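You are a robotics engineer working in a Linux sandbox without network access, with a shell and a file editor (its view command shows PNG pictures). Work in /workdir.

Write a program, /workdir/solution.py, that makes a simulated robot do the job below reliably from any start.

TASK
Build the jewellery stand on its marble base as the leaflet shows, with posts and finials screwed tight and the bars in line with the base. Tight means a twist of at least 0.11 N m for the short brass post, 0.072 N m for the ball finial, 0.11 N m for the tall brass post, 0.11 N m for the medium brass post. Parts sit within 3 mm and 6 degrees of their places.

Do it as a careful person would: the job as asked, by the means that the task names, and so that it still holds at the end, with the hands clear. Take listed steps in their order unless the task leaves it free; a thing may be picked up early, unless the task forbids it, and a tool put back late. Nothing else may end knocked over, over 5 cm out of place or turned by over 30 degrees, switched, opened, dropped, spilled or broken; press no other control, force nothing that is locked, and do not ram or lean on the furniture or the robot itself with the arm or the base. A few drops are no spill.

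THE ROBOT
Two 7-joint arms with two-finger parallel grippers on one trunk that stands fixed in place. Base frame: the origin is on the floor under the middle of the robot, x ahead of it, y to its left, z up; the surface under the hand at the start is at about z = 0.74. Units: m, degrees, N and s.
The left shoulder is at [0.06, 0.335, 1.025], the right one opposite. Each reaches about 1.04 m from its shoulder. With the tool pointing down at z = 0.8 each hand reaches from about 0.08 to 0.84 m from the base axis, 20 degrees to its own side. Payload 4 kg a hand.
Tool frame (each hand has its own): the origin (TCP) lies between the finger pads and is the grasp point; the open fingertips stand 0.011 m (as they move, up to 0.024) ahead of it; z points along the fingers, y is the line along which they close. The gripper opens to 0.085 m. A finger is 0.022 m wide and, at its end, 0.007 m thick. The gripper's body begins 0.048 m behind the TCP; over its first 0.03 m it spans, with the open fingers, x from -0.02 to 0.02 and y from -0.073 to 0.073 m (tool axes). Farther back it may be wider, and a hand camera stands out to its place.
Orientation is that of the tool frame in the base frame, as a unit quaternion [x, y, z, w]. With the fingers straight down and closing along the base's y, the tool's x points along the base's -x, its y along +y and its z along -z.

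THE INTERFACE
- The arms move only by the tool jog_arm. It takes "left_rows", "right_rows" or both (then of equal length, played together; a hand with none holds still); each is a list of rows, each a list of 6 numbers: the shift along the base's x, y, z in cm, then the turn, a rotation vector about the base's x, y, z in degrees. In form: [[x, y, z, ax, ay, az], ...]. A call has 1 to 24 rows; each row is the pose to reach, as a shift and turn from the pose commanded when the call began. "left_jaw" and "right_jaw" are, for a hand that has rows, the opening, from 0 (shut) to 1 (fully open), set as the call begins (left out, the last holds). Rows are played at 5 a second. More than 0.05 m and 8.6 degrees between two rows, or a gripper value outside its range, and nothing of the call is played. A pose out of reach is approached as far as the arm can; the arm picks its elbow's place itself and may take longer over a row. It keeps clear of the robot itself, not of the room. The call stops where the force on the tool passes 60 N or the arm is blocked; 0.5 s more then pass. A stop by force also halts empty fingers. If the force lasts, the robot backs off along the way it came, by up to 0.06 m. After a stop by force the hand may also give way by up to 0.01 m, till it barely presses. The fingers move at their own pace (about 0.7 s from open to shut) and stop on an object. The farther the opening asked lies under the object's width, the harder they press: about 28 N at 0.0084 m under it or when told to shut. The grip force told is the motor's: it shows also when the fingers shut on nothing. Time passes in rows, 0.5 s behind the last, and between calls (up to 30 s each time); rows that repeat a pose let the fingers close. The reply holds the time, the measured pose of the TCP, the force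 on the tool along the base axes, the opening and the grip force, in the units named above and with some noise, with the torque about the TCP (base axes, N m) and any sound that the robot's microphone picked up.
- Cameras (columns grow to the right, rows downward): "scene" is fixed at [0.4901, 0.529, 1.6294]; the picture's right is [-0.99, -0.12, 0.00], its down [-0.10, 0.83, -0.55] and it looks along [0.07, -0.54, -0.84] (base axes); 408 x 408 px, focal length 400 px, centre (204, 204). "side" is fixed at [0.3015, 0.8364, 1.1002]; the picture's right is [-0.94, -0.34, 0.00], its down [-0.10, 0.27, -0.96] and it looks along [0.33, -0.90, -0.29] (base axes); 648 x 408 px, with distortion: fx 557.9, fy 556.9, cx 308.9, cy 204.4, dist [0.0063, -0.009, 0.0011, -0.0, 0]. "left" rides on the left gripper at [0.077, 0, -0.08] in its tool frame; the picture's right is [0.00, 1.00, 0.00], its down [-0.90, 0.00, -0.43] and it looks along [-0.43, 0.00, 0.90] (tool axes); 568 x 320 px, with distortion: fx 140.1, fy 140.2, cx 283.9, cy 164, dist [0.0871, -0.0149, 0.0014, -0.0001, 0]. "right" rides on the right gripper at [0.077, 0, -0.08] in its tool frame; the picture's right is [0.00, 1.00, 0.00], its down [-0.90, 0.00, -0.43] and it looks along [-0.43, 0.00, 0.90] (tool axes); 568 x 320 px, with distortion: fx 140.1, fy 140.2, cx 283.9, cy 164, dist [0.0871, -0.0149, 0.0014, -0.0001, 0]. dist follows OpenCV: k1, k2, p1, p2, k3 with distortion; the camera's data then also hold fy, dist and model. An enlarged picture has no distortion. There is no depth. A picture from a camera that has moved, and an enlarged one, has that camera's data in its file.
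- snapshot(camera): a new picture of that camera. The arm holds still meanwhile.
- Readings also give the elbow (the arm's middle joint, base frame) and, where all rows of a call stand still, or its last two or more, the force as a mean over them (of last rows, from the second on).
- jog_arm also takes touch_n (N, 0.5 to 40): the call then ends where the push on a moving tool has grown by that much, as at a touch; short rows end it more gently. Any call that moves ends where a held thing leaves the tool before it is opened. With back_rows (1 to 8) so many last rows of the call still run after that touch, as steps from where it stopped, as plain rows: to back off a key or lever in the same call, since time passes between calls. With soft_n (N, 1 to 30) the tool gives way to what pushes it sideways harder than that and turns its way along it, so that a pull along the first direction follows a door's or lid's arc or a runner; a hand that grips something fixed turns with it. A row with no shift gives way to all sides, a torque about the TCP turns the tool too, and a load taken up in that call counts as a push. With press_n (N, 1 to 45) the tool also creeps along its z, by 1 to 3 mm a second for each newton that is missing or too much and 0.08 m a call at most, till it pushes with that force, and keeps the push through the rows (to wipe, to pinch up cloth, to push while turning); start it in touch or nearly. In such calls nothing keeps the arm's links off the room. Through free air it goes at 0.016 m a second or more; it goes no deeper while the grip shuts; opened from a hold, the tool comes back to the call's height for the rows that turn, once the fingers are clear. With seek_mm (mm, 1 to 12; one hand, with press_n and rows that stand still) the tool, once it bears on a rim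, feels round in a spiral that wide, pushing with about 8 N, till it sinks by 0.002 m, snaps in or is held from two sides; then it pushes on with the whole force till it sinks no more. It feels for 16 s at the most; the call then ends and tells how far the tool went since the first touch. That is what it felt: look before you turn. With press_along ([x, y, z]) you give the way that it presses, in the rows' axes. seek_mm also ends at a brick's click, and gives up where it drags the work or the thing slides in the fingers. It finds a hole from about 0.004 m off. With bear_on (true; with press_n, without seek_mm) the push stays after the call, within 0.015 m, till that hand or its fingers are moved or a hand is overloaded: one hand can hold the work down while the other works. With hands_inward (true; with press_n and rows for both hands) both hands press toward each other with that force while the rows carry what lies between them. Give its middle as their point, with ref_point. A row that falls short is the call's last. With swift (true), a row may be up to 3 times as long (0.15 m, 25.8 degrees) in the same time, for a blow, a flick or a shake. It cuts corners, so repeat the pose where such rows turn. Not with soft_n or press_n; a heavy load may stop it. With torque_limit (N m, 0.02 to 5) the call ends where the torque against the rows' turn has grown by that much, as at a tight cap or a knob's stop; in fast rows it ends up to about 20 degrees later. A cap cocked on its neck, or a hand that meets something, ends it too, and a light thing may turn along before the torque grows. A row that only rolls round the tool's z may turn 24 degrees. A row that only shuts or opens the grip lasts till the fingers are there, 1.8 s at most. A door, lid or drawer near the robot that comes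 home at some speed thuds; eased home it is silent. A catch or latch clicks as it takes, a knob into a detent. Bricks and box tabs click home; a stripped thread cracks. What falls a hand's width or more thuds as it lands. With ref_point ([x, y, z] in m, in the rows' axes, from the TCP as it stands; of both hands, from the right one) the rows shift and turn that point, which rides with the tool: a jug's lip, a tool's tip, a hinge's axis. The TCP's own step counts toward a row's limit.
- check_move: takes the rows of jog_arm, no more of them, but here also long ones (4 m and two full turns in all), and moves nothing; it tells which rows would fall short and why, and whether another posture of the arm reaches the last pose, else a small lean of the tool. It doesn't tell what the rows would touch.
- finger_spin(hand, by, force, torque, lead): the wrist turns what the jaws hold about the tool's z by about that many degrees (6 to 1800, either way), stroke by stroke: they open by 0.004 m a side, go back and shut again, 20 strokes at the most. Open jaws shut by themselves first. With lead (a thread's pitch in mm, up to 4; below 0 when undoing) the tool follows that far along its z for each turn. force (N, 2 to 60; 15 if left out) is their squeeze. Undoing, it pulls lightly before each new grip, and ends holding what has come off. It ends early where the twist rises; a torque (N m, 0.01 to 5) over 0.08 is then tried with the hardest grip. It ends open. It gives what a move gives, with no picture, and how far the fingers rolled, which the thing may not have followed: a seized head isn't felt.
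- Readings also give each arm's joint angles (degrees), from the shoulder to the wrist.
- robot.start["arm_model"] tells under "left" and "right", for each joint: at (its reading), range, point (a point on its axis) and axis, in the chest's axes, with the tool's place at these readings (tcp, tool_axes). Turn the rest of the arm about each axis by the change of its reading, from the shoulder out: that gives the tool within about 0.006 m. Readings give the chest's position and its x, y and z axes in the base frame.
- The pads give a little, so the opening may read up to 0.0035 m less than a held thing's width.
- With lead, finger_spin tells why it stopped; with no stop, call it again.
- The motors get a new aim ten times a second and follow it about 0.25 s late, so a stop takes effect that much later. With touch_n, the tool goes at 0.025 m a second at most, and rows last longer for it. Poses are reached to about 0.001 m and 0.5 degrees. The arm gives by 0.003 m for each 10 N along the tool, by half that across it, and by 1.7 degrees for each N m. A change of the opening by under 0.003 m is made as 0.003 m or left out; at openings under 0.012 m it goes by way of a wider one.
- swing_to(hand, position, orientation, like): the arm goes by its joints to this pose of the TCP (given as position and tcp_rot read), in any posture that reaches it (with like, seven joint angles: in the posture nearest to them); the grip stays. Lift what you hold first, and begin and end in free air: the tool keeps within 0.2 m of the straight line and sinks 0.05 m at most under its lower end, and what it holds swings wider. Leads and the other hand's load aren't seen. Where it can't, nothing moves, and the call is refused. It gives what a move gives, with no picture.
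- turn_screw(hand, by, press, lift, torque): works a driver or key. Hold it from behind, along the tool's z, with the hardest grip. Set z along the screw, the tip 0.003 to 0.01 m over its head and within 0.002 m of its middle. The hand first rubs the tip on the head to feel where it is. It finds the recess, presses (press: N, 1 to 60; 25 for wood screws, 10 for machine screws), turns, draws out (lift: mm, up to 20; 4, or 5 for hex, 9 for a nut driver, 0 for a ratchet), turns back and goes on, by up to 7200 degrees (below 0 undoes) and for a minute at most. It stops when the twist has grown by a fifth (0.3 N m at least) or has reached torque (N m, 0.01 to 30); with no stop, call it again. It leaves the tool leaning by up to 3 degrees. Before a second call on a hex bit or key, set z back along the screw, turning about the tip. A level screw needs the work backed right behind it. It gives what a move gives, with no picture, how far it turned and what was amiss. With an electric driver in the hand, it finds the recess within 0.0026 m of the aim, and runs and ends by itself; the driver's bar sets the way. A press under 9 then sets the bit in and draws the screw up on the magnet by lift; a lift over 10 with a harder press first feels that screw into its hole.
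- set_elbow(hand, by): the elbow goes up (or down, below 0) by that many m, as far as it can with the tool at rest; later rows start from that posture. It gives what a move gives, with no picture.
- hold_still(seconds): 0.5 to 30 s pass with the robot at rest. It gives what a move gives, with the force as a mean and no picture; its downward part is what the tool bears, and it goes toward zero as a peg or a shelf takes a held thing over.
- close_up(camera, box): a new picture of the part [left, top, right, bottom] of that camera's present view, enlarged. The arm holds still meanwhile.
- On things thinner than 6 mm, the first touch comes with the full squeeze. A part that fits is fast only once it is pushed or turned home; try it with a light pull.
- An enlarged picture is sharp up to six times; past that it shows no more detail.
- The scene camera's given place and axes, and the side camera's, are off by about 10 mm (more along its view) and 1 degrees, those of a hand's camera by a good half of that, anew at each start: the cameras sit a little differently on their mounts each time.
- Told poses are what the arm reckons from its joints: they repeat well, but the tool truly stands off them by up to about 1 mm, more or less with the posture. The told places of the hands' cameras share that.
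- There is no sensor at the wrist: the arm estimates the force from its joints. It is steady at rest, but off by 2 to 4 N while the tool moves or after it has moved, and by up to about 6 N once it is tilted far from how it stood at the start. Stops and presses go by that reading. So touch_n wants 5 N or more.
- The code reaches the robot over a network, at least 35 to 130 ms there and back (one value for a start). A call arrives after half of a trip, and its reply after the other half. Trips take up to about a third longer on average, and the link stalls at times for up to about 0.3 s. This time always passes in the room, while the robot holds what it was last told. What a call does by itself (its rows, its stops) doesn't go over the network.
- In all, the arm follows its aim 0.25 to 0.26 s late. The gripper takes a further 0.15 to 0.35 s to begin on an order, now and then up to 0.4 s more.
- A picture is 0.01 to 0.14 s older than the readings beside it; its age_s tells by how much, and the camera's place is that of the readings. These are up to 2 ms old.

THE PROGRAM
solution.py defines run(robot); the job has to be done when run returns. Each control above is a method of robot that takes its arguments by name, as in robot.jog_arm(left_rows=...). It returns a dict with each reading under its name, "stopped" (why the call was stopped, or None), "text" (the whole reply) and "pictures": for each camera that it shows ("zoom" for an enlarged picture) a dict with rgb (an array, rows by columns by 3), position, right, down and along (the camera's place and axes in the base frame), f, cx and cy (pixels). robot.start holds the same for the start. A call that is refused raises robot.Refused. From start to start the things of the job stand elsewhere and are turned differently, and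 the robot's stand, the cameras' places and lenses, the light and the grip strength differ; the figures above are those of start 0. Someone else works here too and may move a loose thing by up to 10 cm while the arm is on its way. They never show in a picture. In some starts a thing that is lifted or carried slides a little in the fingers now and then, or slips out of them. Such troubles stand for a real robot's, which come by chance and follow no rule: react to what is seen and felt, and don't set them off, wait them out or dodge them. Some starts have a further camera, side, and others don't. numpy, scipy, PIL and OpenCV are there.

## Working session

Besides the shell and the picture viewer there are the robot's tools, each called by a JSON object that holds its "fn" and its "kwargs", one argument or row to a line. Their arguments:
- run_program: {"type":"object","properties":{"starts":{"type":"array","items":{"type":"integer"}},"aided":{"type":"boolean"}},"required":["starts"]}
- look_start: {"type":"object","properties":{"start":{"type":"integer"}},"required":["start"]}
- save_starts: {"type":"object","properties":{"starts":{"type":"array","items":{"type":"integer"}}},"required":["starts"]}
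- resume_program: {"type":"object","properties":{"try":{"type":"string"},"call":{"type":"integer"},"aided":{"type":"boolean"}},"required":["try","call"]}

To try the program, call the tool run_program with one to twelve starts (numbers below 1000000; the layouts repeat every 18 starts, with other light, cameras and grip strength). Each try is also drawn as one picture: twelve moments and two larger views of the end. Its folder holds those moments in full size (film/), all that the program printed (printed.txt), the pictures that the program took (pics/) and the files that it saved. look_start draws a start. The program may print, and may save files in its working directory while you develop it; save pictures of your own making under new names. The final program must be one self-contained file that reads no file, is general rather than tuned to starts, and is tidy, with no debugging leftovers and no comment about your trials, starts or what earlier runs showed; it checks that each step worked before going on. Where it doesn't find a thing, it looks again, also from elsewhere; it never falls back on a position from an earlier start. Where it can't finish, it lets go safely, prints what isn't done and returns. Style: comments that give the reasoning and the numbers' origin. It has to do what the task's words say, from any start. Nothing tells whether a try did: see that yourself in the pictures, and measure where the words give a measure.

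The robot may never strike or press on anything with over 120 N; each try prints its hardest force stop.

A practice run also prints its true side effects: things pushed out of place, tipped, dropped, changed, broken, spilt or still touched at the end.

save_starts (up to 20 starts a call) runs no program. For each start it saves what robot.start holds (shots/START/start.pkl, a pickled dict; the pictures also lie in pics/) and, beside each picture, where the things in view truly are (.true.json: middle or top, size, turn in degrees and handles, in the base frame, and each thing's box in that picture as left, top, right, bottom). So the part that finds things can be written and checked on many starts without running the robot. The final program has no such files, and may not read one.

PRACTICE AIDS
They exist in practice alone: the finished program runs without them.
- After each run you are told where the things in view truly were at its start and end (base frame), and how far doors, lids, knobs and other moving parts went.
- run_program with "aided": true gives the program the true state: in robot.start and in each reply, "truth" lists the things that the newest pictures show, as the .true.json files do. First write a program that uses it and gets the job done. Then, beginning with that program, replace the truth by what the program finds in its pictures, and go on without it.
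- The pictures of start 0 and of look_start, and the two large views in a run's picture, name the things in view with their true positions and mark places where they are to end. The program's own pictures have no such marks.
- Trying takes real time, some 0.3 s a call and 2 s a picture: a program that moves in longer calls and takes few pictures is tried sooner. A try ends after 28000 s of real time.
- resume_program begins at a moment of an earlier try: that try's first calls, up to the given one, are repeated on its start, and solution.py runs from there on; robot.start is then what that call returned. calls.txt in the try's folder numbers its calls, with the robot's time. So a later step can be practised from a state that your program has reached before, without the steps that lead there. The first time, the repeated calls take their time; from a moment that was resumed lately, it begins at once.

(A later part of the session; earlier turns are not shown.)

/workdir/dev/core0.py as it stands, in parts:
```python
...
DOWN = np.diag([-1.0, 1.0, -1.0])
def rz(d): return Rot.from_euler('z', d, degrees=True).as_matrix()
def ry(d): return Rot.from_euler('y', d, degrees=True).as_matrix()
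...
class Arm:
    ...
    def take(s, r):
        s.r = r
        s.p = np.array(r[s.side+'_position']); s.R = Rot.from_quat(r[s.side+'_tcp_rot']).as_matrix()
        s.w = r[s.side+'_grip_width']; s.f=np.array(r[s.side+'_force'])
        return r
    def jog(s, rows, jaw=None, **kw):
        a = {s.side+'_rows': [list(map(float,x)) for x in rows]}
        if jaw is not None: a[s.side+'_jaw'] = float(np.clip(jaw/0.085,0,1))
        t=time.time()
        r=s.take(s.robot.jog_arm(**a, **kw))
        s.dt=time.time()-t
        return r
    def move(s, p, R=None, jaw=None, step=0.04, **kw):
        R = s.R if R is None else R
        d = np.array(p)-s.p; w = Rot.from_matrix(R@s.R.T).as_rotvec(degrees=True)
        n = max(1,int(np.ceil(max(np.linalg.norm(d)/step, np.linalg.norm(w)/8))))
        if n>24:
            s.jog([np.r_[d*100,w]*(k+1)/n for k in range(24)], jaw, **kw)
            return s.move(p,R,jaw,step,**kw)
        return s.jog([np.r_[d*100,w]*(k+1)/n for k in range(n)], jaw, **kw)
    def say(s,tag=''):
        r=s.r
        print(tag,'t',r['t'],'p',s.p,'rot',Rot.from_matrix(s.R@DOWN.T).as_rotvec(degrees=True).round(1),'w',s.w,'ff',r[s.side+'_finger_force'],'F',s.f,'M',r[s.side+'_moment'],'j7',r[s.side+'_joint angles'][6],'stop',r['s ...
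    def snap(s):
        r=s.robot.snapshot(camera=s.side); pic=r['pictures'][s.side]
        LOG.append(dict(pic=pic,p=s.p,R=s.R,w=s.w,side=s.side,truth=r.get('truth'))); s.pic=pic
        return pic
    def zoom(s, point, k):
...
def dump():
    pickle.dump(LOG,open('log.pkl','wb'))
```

View /workdir/tmp/a.png

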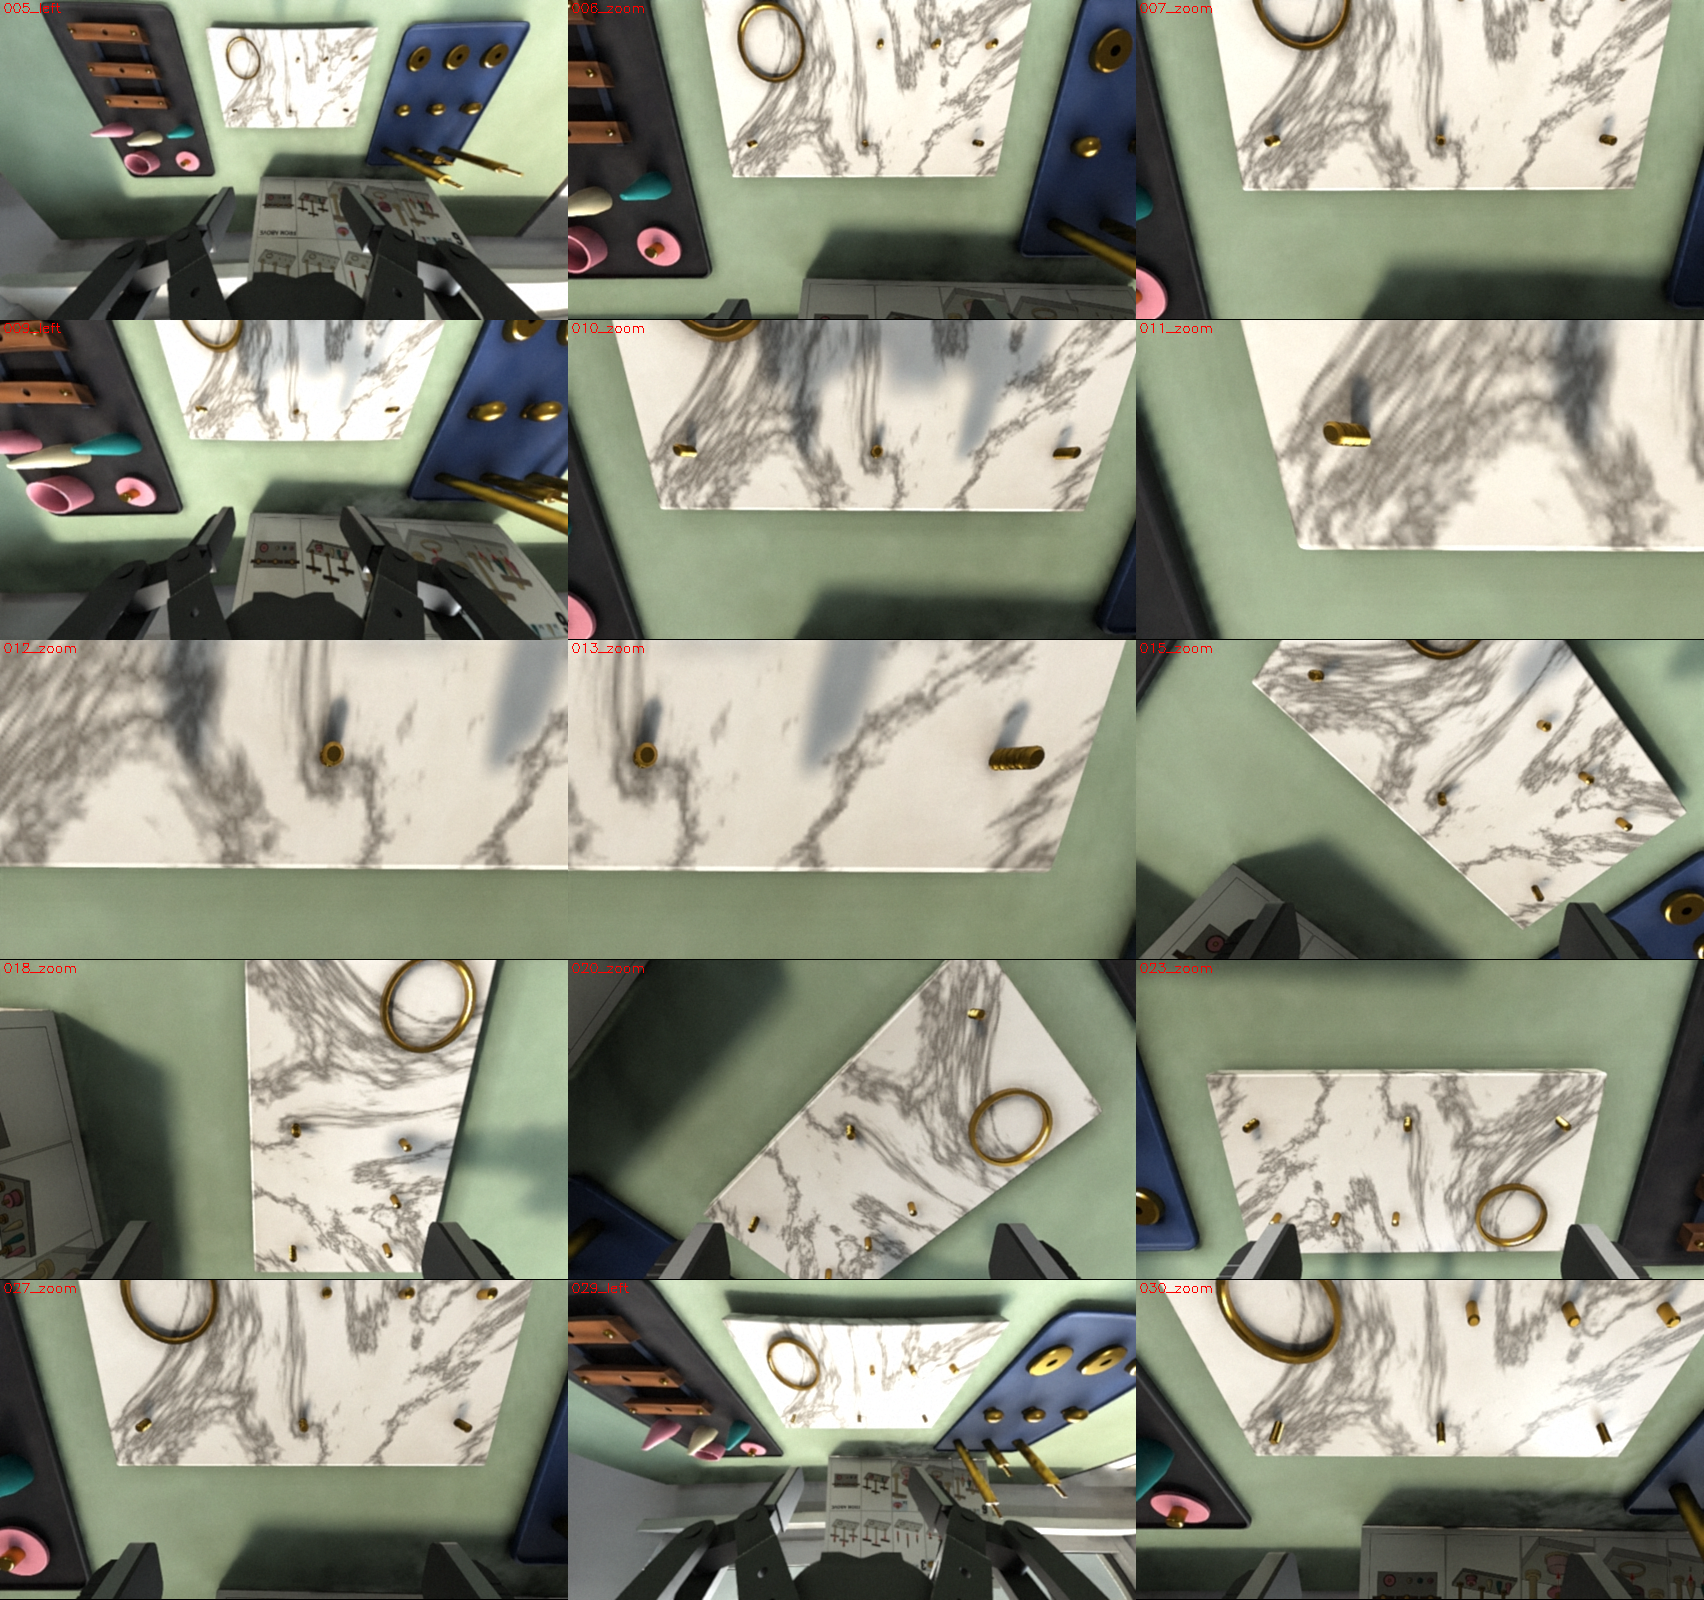

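View /workdir/tmp/b.png

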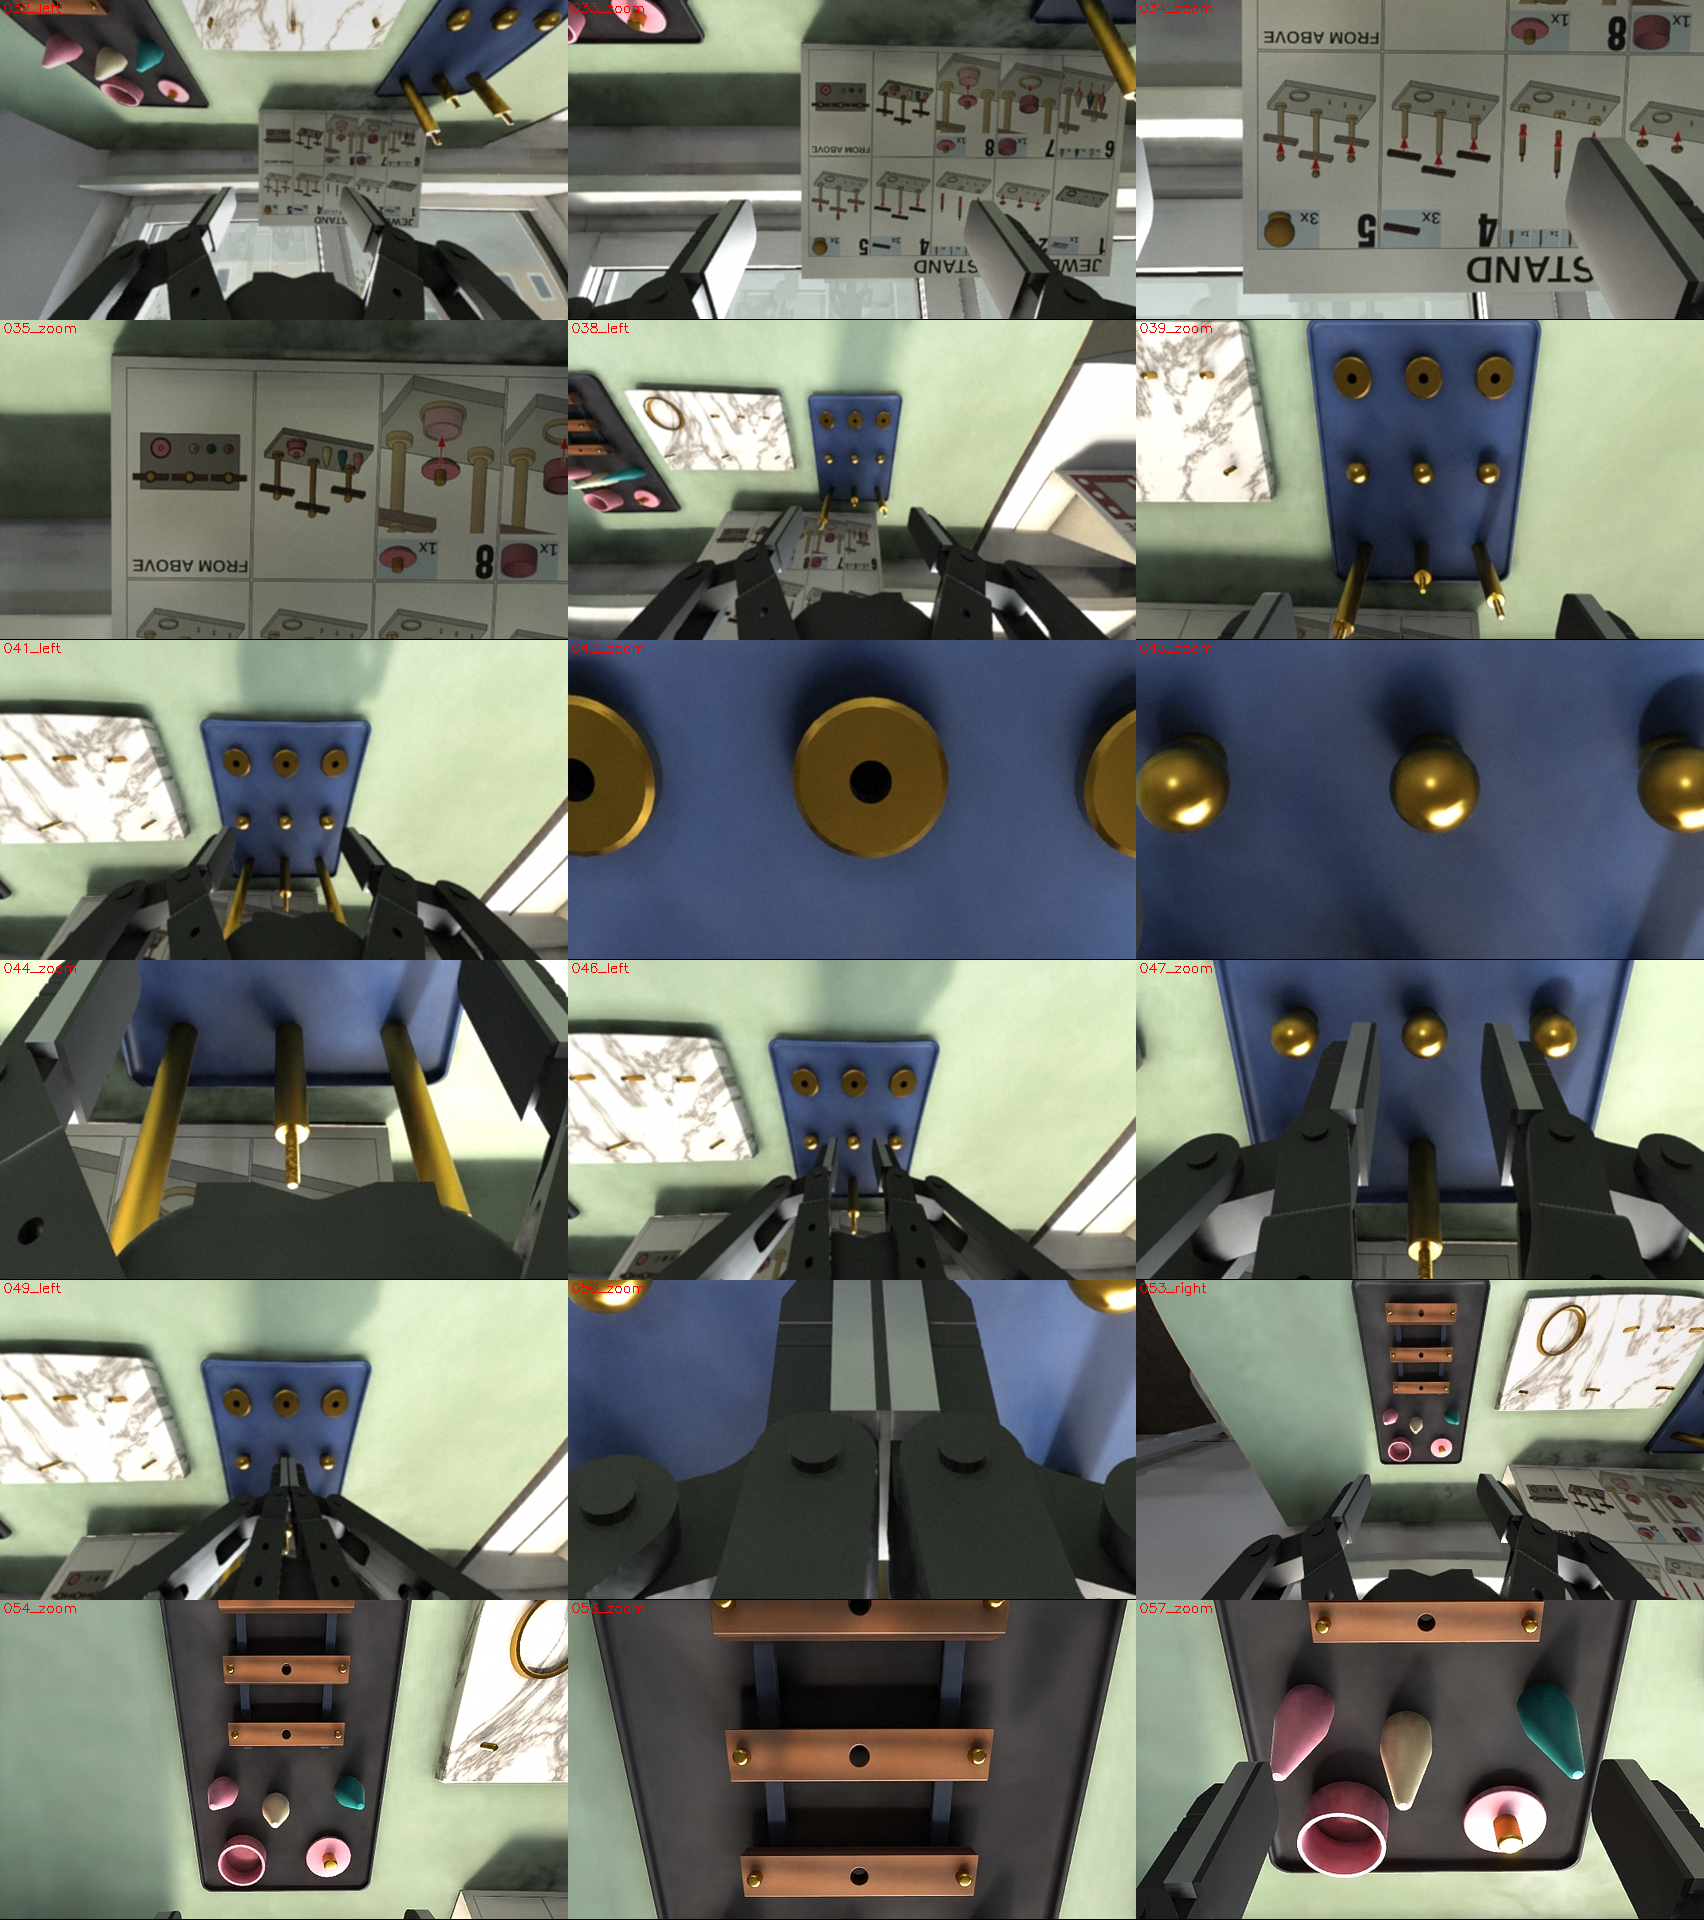

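```bash
cd /workdir; cat > tmp/c1.py <<'EOF'
import pickle, numpy as np, cv2
from scipy.spatial.transform import Rotation as Rot
np.set_printoptions(precision=4,suppress=True,linewidth=200)
LOG=pickle.load(open('runs/004_start0/log.pkl','rb'))
for i,e in enumerate(LOG):
    p=e['pic']; Rc=np.array([p['right'],p['down'],p['along']]).T
    print(i,e['side'],e['w'],(e['R'].T@(p['position']-e['p'])*1000).round(2),Rot.from_matrix(e['R'].T@Rc).as_rotvec(degrees=True).round(2),p['f'],p.get('fy'),p['cx'],p['cy'],p['rgb'].shape,p['age_s'])
EOF
python3 tmp/c1.py; python3 -c "import cv2,scipy,numpy;print(cv2.__version__,scipy.__version__,numpy.__version__)"
```

```text
0 left 0.0852 [ 77.24   0.1  -79.95] [-19.93 -20.04  88.32] 140.1 140.2 283.9 164.0 (320, 568, 3) 0.023
1 left 0.0852 [ 77.44  -0.01 -79.75] [-19.9  -20.03  88.34] 291.8 None 284.3 252.6 (319, 568, 3) 0.049
2 left 0.0852 [ 77.54  -0.11 -79.66] [-19.89 -20.02  88.36] 433.4 None 284.9 302.0 (319, 568, 3) 0.043
3 left 0.0852 [ 76.92  -0.31 -80.09] [-19.94 -19.91  88.41] 140.1 140.2 283.9 164.0 (320, 568, 3) 0.023
4 left 0.0852 [ 77.02  -0.21 -80.09] [-19.95 -19.9   88.41] 295.2 None 283.0 281.2 (319, 568, 3) 0.016
5 left 0.0852 [ 76.92  -0.21 -79.99] [-19.95 -19.89  88.41] 577.2 None 536.1 409.0 (319, 568, 3) 0.02
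6 left 0.0852 [ 77.02  -0.21 -79.99] [-19.95 -19.89  88.41] 572.7 None 282.0 404.5 (319, 568, 3) 0.047
7 left 0.0852 [ 77.02  -0.21 -79.99] [-19.95 -19.88  88.41] 576.5 None 27.2 407.6 (319, 568, 3) 0.03
8 left 0.0852 [ 77.28   0.47 -79.54] [-19.97 -20.06  88.37] 356.3 None 284.5 205.6 (319, 568, 3) 0.025
9 left 0.0852 [ 76.77   0.54 -80.02] [-19.95 -19.91  88.47] 356.3 None 283.2 205.1 (319, 568, 3) 0.031
10 left 0.0852 [ 76.59   1.04 -79.82] [-19.97 -19.98  88.52] 356.3 None 282.7 206.4 (319, 568, 3) 0.044
11 left 0.0852 [ 76.68   0.02 -80.31] [-19.85 -19.96  88.38] 356.3 None 286.4 207.5 (319, 568, 3) 0.034
12 left 0.0852 [ 77.26  -0.41 -79.75] [-20.06 -19.96  88.31] 356.5 None 283.0 206.0 (319, 568, 3) 0.024
13 left 0.0852 [ 77.9  -0.7 -80.1] [-20.   -20.07  88.39] 140.1 140.2 283.9 164.0 (320, 568, 3) 0.024
14 left 0.0852 [ 77.99  -0.9  -80.15] [-20.01 -20.09  88.4 ] 357.0 None 285.5 216.4 (319, 568, 3) 0.017
15 left 0.0852 [ 77.32  -0.11 -79.84] [-20.08 -20.05  88.43] 140.1 140.2 283.9 164.0 (320, 568, 3) 0.04
16 left 0.0852 [ 77.38  -0.11 -79.76] [-20.11 -20.07  88.43] 286.8 None 284.5 154.3 (319, 568, 3) 0.023
17 left 0.0852 [ 77.45  -0.11 -79.68] [-20.11 -20.09  88.43] 569.7 None 208.4 46.7 (319, 568, 3) 0.016
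18 left 0.0852 [ 77.59  -0.21 -79.67] [-20.12 -20.1   88.44] 566.8 None 213.4 255.0 (319, 568, 3) 0.043
19 left 0.0852 [ 77.21  -0.37 -79.98] [-20.05 -19.92  88.4 ] 140.1 140.2 283.9 164.0 (320, 568, 3) 0.034
20 left 0.0852 [ 77.11  -0.06 -79.78] [-20.11 -19.84  88.38] 356.8 None 280.7 216.7 (319, 568, 3) 0.027
21 left 0.0852 [ 77.23  -0.23 -80.2 ] [-19.96 -20.01  88.44] 140.1 140.2 283.9 164.0 (320, 568, 3) 0.039
22 left 0.0852 [ 77.23  -0.14 -80.1 ] [-19.95 -20.01  88.43] 848.1 None 290.5 379.7 (319, 568, 3) 0.033
23 left 0.0852 [ 77.33  -0.13 -80.2 ] [-19.95 -20.01  88.42] 846.9 None 291.2 39.7 (319, 568, 3) 0.036
24 left 0.0852 [ 77.33  -0.13 -80.1 ] [-19.95 -20.01  88.42] 436.6 None 287.6 -98.3 (319, 568, 3) 0.03
25 left 0.03 [ 77.23  -0.4  -80.1 ] [-20.05 -19.93  88.42] 140.1 140.2 283.9 164.0 (320, 568, 3) 0.019
26 left 0.03 [ 77.23  -0.4  -80.1 ] [-20.06 -19.93  88.42] 434.5 None 283.9 20.0 (319, 568, 3) 0.046
27 left 0.0 [ 77.23  -0.4  -80.1 ] [-20.05 -19.93  88.42] 140.1 140.2 283.9 164.0 (320, 568, 3) 0.035
28 left 0.0 [ 77.23  -0.4  -80.1 ] [-20.06 -19.93  88.42] 851.0 None 283.9 -119.5 (319, 568, 3) 0.028
29 right 0.0852 [ 76.5   0.2 -79.3] [-20.04 -20.02  88.36] 140.1 140.2 283.9 164.0 (320, 568, 3) 0.042
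30 right 0.0852 [ 76.5   0.2 -79.3] [-20.04 -20.02  88.36] 291.3 None 283.9 249.6 (319, 568, 3) 0.035
31 right 0.0852 [ 76.66   0.04 -79.35] [-19.98 -19.99  88.4 ] 434.5 None 287.1 325.6 (319, 568, 3) 0.019
32 right 0.0852 [ 76.66   0.04 -79.35] [-19.98 -19.99  88.4 ] 429.2 None 286.2 71.1 (319, 568, 3) 0.036
4.12.0 1.16.1 2.3.5
```

```bash
cd /workdir; cat > tmp/c2.py <<'EOF'
import pickle, numpy as np, cv2
from scipy.spatial.transform import Rotation as Rot
np.set_printoptions(precision=4,suppress=True,linewidth=200)
def fk(m,q,chest,axes):
    R=np.eye(3); t=np.zeros(3)
    for a,pt,ax,qq in zip(m['at'],m['point'],m['axis'],q):
        ax=np.array(ax); ax/=np.linalg.norm(ax)
        Rj=Rot.from_rotvec(ax*np.radians(qq-a)).as_matrix(); tj=np.array(pt)-Rj@pt
        t=t+R@tj; R=R@Rj
    return R@m['tcp']+t+chest
for s in range(18):
    d=pickle.load(open(f'shots/{s}/start.pkl','rb'))
    out=[]
    for side in ('left','right'):
        p=d['pictures'][side]; Rc=np.array([p['right'],p['down'],p['along']]).T
        R=Rot.from_quat(d[side+'_tcp_rot']).as_matrix()
        out+= [(R.T@(p['position']-np.array(d[side+'_position']))*1000).round(1),Rot.from_matrix(R.T@Rc).as_rotvec(degrees=True).round(2), ((np.array(d['arm_model'][side]['tcp'])+d['chest position']-d[side+'_position'])*1000).round(1)]
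    print(s,*out,p['cx'],p['cy'],p['dist'])
EOF
python3 tmp/c2.py
```

```text
0 [ 77.2  -0.1 -80.1] [-19.95 -20.    88.43] [ 0.2 -0.1  0.1] [ 76.9   0.  -78.9] [-20.03 -20.    88.36] [ 0.1 -0.3 -0.1] 283.9 164.0 [ 0.0871 -0.0149  0.0014 -0.0001  0.    ]
1 [ 76.8  -0.1 -79.8] [-19.95 -19.96  88.46] [ 0.1 -0.3  0. ] [ 77.   -0.  -79.2] [-19.97 -20.02  88.54] [ 0.  -0.3  0.1] 283.9 164.0 [ 0.0871 -0.0149  0.0014 -0.0001  0.    ]
2 [ 76.8  -0.4 -79.8] [-20.06 -19.9   88.26] [ 0.  -0.3 -0.3] [ 77.1   0.3 -79.1] [-20.05 -19.95  88.36] [-0.2 -0.4 -0.1] 283.9 164.0 [ 0.0871 -0.0149  0.0014 -0.0001  0.    ]
3 [ 77.1  -0.6 -80.1] [-19.93 -20.05  88.36] [ 0.  -0.2  0. ] [ 76.7   0.2 -79. ] [-19.93 -20.05  88.4 ] [-0.1 -0.2 -0.1] 283.9 164.0 [ 0.0871 -0.0149  0.0014 -0.0001  0.    ]
4 [ 77.1  -0.  -79.9] [-19.94 -20.09  88.43] [ 0.   0.  -0.2] [ 76.8   0.6 -79.2] [-19.84 -20.1   88.45] [-0.3  0.1  0.2] 283.9 164.0 [ 0.0871 -0.0149  0.0014 -0.0001  0.    ]
5 [ 76.7  -0.3 -80.1] [-19.93 -19.97  88.26] [ 0.2 -0.1 -0.2] [ 76.9  -0.3 -79.1] [-19.93 -19.98  88.3 ] [ 0.2 -0.4 -0.1] 283.9 164.0 [ 0.0871 -0.0149  0.0014 -0.0001  0.    ]
6 [ 76.9  -0.6 -79.8] [-20.04 -20.01  88.38] [ 0.  -0.1 -0.2] [ 76.8   0.4 -79.1] [-19.95 -20.1   88.43] [ 0.1 -0.  -0.1] 283.9 164.0 [ 0.0871 -0.0149  0.0014 -0.0001  0.    ]
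7 [ 77.    0.4 -80. ] [-20.08 -19.98  88.47] [ 0.1 -0.1  0. ] [ 76.8  -0.4 -79.2] [-20.05 -19.96  88.48] [-0.1 -0.2  0.1] 283.9 164.0 [ 0.0871 -0.0149  0.0014 -0.0001  0.    ]
8 [ 76.8  -0.2 -79.7] [-20.05 -20.01  88.37] [-0.3  0.1 -0.2] [ 77.2   0.1 -78.9] [-20.05 -19.99  88.35] [-0.3 -0.  -0.1] 283.9 164.0 [ 0.0871 -0.0149  0.0014 -0.0001  0.    ]
9 [ 76.9   0.3 -79.9] [-20.   -20.09  88.37] [ 0.2 -0.1  0.1] [ 77.   -0.3 -79.2] [-19.96 -20.08  88.33] [ 0.  -0.1  0.1] 283.9 164.0 [ 0.0871 -0.0149  0.0014 -0.0001  0.    ]
10 [ 78.6   0.  -78.9] [-20.02 -20.01  88.28] [-0.1 -0.  -0.2] [ 76.8   0.1 -79. ] [-20.04 -20.02  88.26] [-0.3 -0.1 -0.1] 283.9 164.0 [ 0.0871 -0.0149  0.0014 -0.0001  0.    ]
11 [ 77.1  -0.4 -79.9] [-20.02 -19.93  88.34] [ 0.  -0.4  0.1] [ 76.6   0.  -79.3] [-20.04 -19.94  88.4 ] [-0.2 -0.4  0.1] 283.9 164.0 [ 0.0871 -0.0149  0.0014 -0.0001  0.    ]
12 [ 77.3   0.1 -79.8] [-20.04 -19.96  88.32] [ 0.  -0.2  0.2] [ 76.7  -0.6 -79.2] [-20.1  -19.88  88.34] [ 0.2 -0.2 -0.1] 283.9 164.0 [ 0.0871 -0.0149  0.0014 -0.0001  0.    ]
13 [ 77.3  -0.  -79.9] [-20.12 -19.92  88.37] [ 0.1 -0.3  0.1] [ 76.8  -0.  -78.8] [-20.18 -19.92  88.37] [-0.1 -0.4 -0.1] 283.9 164.0 [ 0.0871 -0.0149  0.0014 -0.0001  0.    ]
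14 [ 76.5  -0.3 -79.9] [-20.14 -19.95  88.41] [ 0.1 -0.1  0. ] [ 76.9   0.2 -79. ] [-20.06 -19.97  88.35] [ 0.1  0.  -0.3] 283.9 164.0 [ 0.0871 -0.0149  0.0014 -0.0001  0.    ]
15 [ 77.2   0.5 -80. ] [-19.94 -19.93  88.3 ] [0.2 0.1 0.1] [ 76.5  -0.1 -79.2] [-19.88 -19.88  88.36] [ 0.3 -0.  -0. ] 283.9 164.0 [ 0.0871 -0.0149  0.0014 -0.0001  0.    ]
16 [ 76.4  -0.3 -80. ] [-19.99 -19.87  88.49] [ 0.4 -0.2 -0.2] [ 77.1   0.5 -78.9] [-20.07 -19.88  88.37] [ 0.3 -0.1  0.1] 283.9 164.0 [ 0.0871 -0.0149  0.0014 -0.0001  0.    ]
17 [ 77.   -0.1 -80.1] [-19.99 -20.09  88.38] [0.2 0.  0.1] [ 76.7   0.  -78.9] [-20.04 -20.15  88.33] [ 0.1 -0.2  0.1] 283.9 164.0 [ 0.0871 -0.0149  0.0014 -0.0001  0.    ]
```

```bash
cd /workdir; cat > dev/vis0.py <<'EOF'
import pickle, numpy as np, cv2
from scipy.spatial.transform import Rotation as Rot
from scipy.optimize import least_squares
np.set_printoptions(precision=4,suppress=True,linewidth=200)
class View:
    def __init__(s,pic,off=np.zeros(6)):
        s.pic=pic; s.rgb=pic['rgb']
        R=np.array([pic['right'],pic['down'],pic['along']],float).T
        u,_,vt=np.linalg.svd(R); s.R0=u@vt; s.p0=np.array(pic['position'],float)
        s.f=pic['f']; s.fy=pic.get('fy',s.f); s.c=np.array([pic['cx'],pic['cy']]); s.dist=pic.get('dist')
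        s.set(off)
    def set(s,off):
        s.p=s.p0+s.R0@off[:3]; s.R=s.R0@Rot.from_rotvec(off[3:6]).as_matrix(); return s
    def proj(s,X):
        q=(np.asarray(X)-s.p)@s.R; x=q[...,:2]/q[...,2:]
        if s.dist is not None:
            k1,k2,p1,p2,k3=s.dist; r2=(x**2).sum(-1,keepdims=True); a,b=x[...,:1],x[...,1:]
            x=x*(1+k1*r2+k2*r2**2+k3*r2**3)+np.concatenate([2*p1*a*b+p2*(r2+2*a*a),p1*(r2+2*b*b)+2*p2*a*b],-1)
        return x*[s.f,s.fy]+s.c+PIX
    def ray(s,uv):
        x=(np.asarray(uv,float)-s.c-PIX)/[s.f,s.fy]
        assert s.dist is None
        return np.concatenate([x,np.ones_like(x[...,:1])],-1)@s.R.T
    def hit(s,uv,z):
        d=s.ray(uv); return s.p+d*((z-s.p[2])/d[...,2:])
    def ortho(s,x0,y0,nx,ny,res,z):
        X,Y=np.meshgrid(x0+res*np.arange(nx),y0+res*np.arange(ny),indexing='ij')
        uv=s.proj(np.stack([X,Y,np.full_like(X,z)],-1)).astype(np.float32)
        im=cv2.remap(s.rgb,uv[...,0],uv[...,1],cv2.INTER_CUBIC)
        h,w=s.rgb.shape[:2]
        return im,(uv[...,0]>1)&(uv[...,0]<w-2)&(uv[...,1]>1)&(uv[...,1]<h-2)
PIX=-0.5
EOF
cat > tmp/c3.py <<'EOF'
import sys; sys.path.insert(0,'dev')
from vis0 import *
LOG=pickle.load(open('runs/004_start0/log.pkl','rb'))
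idx=[1,2,4,5,6,7,8,9,10,11,12,14,20]
V=[View(LOG[i]['pic']) for i in idx]
x0,y0,res=0.50,-0.15,0.0004
nx,ny=500,750
off=np.zeros(6); z=0.76
def feats(z):
    O=[v.ortho(x0,y0,nx,ny,res,z) for v in V]
    G=[];M=[]
    for im,m in O:
        hsv=cv2.cvtColor(im,cv2.COLOR_RGB2HSV); g=np.log(im.astype(np.float32).mean(2)+10)
        ok=m&(hsv[...,1]<50)&(hsv[...,2]>80)&(im[...,1].astype(int)-im[...,0]<6)
        G.append(cv2.GaussianBlur(g,(0,0),1.5)-cv2.GaussianBlur(g,(0,0),6)); M.append(ok)
    return O,G,M
for it in range(3):
    O,G,M=feats(z)
    r=16; S=30 if it==0 else 5
    E=[cv2.erode(m.astype(np.uint8),np.ones((2*r+5,2*r+5),np.uint8),borderValue=0) for m in M]
    obs=[]
    for a in (0,9):
        pts=cv2.goodFeaturesToTrack(G[a],60,0.05,15,mask=E[a],blockSize=15)
        for (c,rw) in pts[:,0].astype(int):
            T=G[a][rw-r:rw+r+1,c-r:c+r+1]
            for b in range(len(V)):
                if b==a or min(rw,c)<r+S or rw+r+S>=nx or c+r+S>=ny: continue
                sc=cv2.matchTemplate(G[b][rw-r-S:rw+r+S+1,c-r-S:c+r+S+1],T,cv2.TM_CCOEFF_NORMED)
                _,mx,_,(j,i)=cv2.minMaxLoc(sc)
                if mx<0.85 or min(i,j)==0 or max(i,j)==2*S or not E[b][rw+i-S,c+j-S]: continue
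                di=0.5*(sc[i-1,j]-sc[i+1,j])/(sc[i-1,j]-2*mx+sc[i+1,j]); dj=0.5*(sc[i,j-1]-sc[i,j+1])/(sc[i,j-1]-2*mx+sc[i,j+1])
                Xa=[x0+rw*res,y0+c*res,z]; Xb=[x0+(rw+i+di-S)*res,y0+(c+j+dj-S)*res,z]
                obs.append((a,b,*V[a].proj(Xa),*V[b].proj(Xb)))
    obs=np.array(obs)
    def fun(x):
        A=np.zeros((len(obs),3));B=A.copy()
        for k,v in enumerate(V):
            v.set(x[:6])
            m=obs[:,0]==k; A[m]=v.hit(obs[m,2:4],x[6])
            m=obs[:,1]==k; B[m]=v.hit(obs[m,4:6],x[6])
        return (A-B)[:,:2].ravel()*1000
    sol=least_squares(fun,np.r_[off,z],loss='soft_l1',f_scale=0.3,x_scale=0.001)
    off,z=sol.x[:6],sol.x[6]; e=fun(sol.x).reshape(-1,2)
    print(len(obs),off[:3]*1000,np.degrees(off[3:]),z,np.median(np.abs(e)))
for b in range(len(V)):
    m=(obs[:,1]==b)&(obs[:,0]==0)
    if m.any(): print(idx[b],m.sum(),np.median(e[m],0),e[m].std(0))
O,G,M=feats(z)
cv2.imwrite('tmp/a.png',np.vstack([np.hstack([O[k][0] for k in ks]) for ks in ((0,9),(11,6))])[:,:,::-1])
np.save('tmp/offL0.npy',off)
EOF
python3 tmp/c3.py
```

```text
800 [-3.8087  6.0268 -1.1097] [ 0.2508  0.3775 -0.0164] 0.7607510395948178 0.18380110272039896
863 [-3.8475  5.9812 -1.1399] [ 0.2438  0.3841 -0.0068] 0.7607111996931396 0.1699221483230165
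863 [-3.8233  5.9761 -1.115 ] [ 0.244   0.3792 -0.0106] 0.7607026103534317 0.1754291218481474
2 44 [-0.1157 -0.0375] [0.0788 0.0425]
4 28 [-0.0914 -0.3529] [0.0775 0.1666]
5 9 [-0.1722 -0.103 ] [0.1535 0.1802]
6 11 [-0.1327 -0.1736] [0.1403 0.1799]
7 12 [-0.0333 -0.3064] [0.08   0.1264]
8 52 [-0.1706 -0.6521] [0.0982 0.1312]
9 50 [-0.0405 -0.497 ] [0.1155 0.0864]
10 47 [ 0.6809 -0.1434] [0.1108 0.1112]
11 53 [-0.1917 -0.1307] [0.1035 0.1692]
12 45 [-0.487  -0.1228] [0.1041 0.0991]
14 41 [-0.1052  0.0352] [0.1834 0.2363]
20 28 [ 0.0321 -0.4587] [0.0505 0.0708]
```

View /workdir/tmp/a.png

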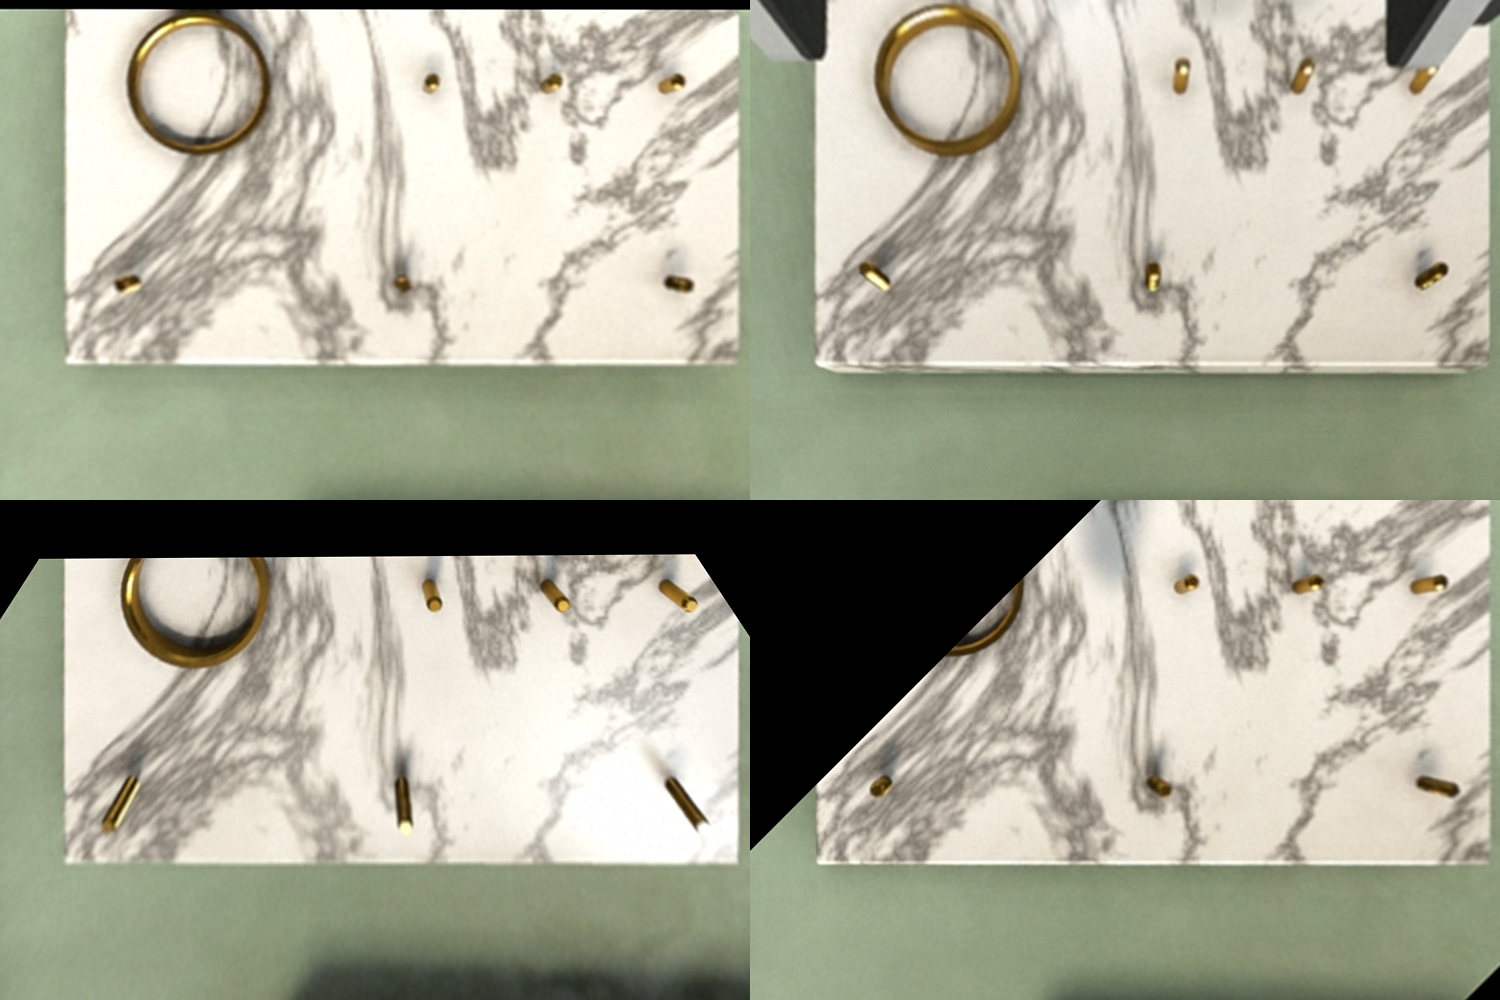

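```bash
cd /workdir; cat > dev/e2.py <<'EOF'
def fixed(robot,cam,point,k):
    p=robot.start['pictures'][cam]; Rc=np.array([p['right'],p['down'],p['along']])
    q=Rc@(np.array(point)-p['position']); u=p['cx']+p['f']*q[0]/q[2]; v=p['cy']+p['f']*q[1]/q[2]
    H,W=p['rgb'].shape[:2]; hw,hh=W/2/k,H/2/k
    u=np.clip(u,hw,W-hw); v=np.clip(v,hh,H-hh)
    r=robot.close_up(camera=cam,box=[float(u-hw),float(v-hh),float(u+hw),float(v+hh)])
    return r['pictures']['zoom']
def run(robot):
    L=Arm(robot,'left'); Rr=Arm(robot,'right')
    Rr.move([0.45,-0.45,1.03],DOWN)
    P=np.array([0.42,0.33,0.95])
    L.move(P,rz(16)@DOWN); L.say()
    for i in range(6):
        L.take(robot.hold_still(seconds=0.5)); L.say(); pic=L.snap(); print('   cam',pic['position'],pic['along'],pic['right'])
    for yaw,jaws in ((16,(0.085,)),(106,(0.085,0.05,0.03,0.016))):
        L.move(P,rz(yaw)@DOWN); L.say()
        for j in jaws:
            L.jog([[0]*6],jaw=j); L.say()
            LOG.append(dict(pic=fixed(robot,'side',P+[0,0,0.06],1.6),p=L.p,R=L.R,w=L.w,side='side'))
            L.snap()
    L.move([0.52,0.29,0.95],DOWN,jaw=0.085); L.say()
    for d in (0.1,0.05,0.05,-0.05,-0.05,-0.1,0.02,0.02,0.02):
        L.jog([[d,0,0,0,0,0]]); L.say(f'dx {d}')
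    for d in (0.1,0.05,0.05,-0.05,-0.05,-0.1,0.02,0.02,0.02):
        L.jog([[0,d,0,0,0,0]]); L.say(f'dy {d}')
    # oblique views of the parts
    L.move([0.56,0.29,0.83],ry(-45)@DOWN); L.say(); L.jog([[0]*6]); L.snap()
    for X,k in (([0.537,0.29,0.75],5),([0.617,0.29,0.757],6),([0.702,0.29,0.785],4),([0.702,0.23,0.82],2.5)): L.zoom(X,k)
    L.move([0.56,0.29,0.95],DOWN)
    L.move([0.5,0.01,0.9],ry(-45)@DOWN);L.move([0.5,0.01,0.80],ry(-45)@DOWN); L.say(); L.jog([[0]*6]); L.snap()
    for X,k in (([0.533,0.023,0.765],6),([0.613,0.011,0.765],6),([0.533,-0.07,0.765],4),([0.56,0.0,0.765],2)): L.zoom(X,k)
    L.move([0.5,0.01,0.9],ry(-45)@DOWN);L.move([0.45,0.3,1.0],DOWN)
    Rr.move([0.56,-0.27,0.95],ry(-45)@DOWN);Rr.move([0.60,-0.27,0.83],ry(-45)@DOWN); Rr.say(); Rr.jog([[0]*6]); Rr.snap()
    for X,k in (([0.602,-0.27,0.76],3),([0.654,-0.21,0.77],4),([0.67,-0.28,0.77],4),([0.725,-0.315,0.758],5),([0.725,-0.225,0.758],5)): Rr.zoom(X,k)
    for X in ([0.725,-0.225,0.758],[0.725,-0.315,0.758],[0.555,-0.27,0.76],[0.617,0.29,0.757],[0.702,0.29,0.80]):
        LOG.append(dict(pic=fixed(robot,'side',X,6),side='side'))
    dump()
EOF
cat dev/core0.py dev/e2.py > solution.py
```

```text
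(no output)
```

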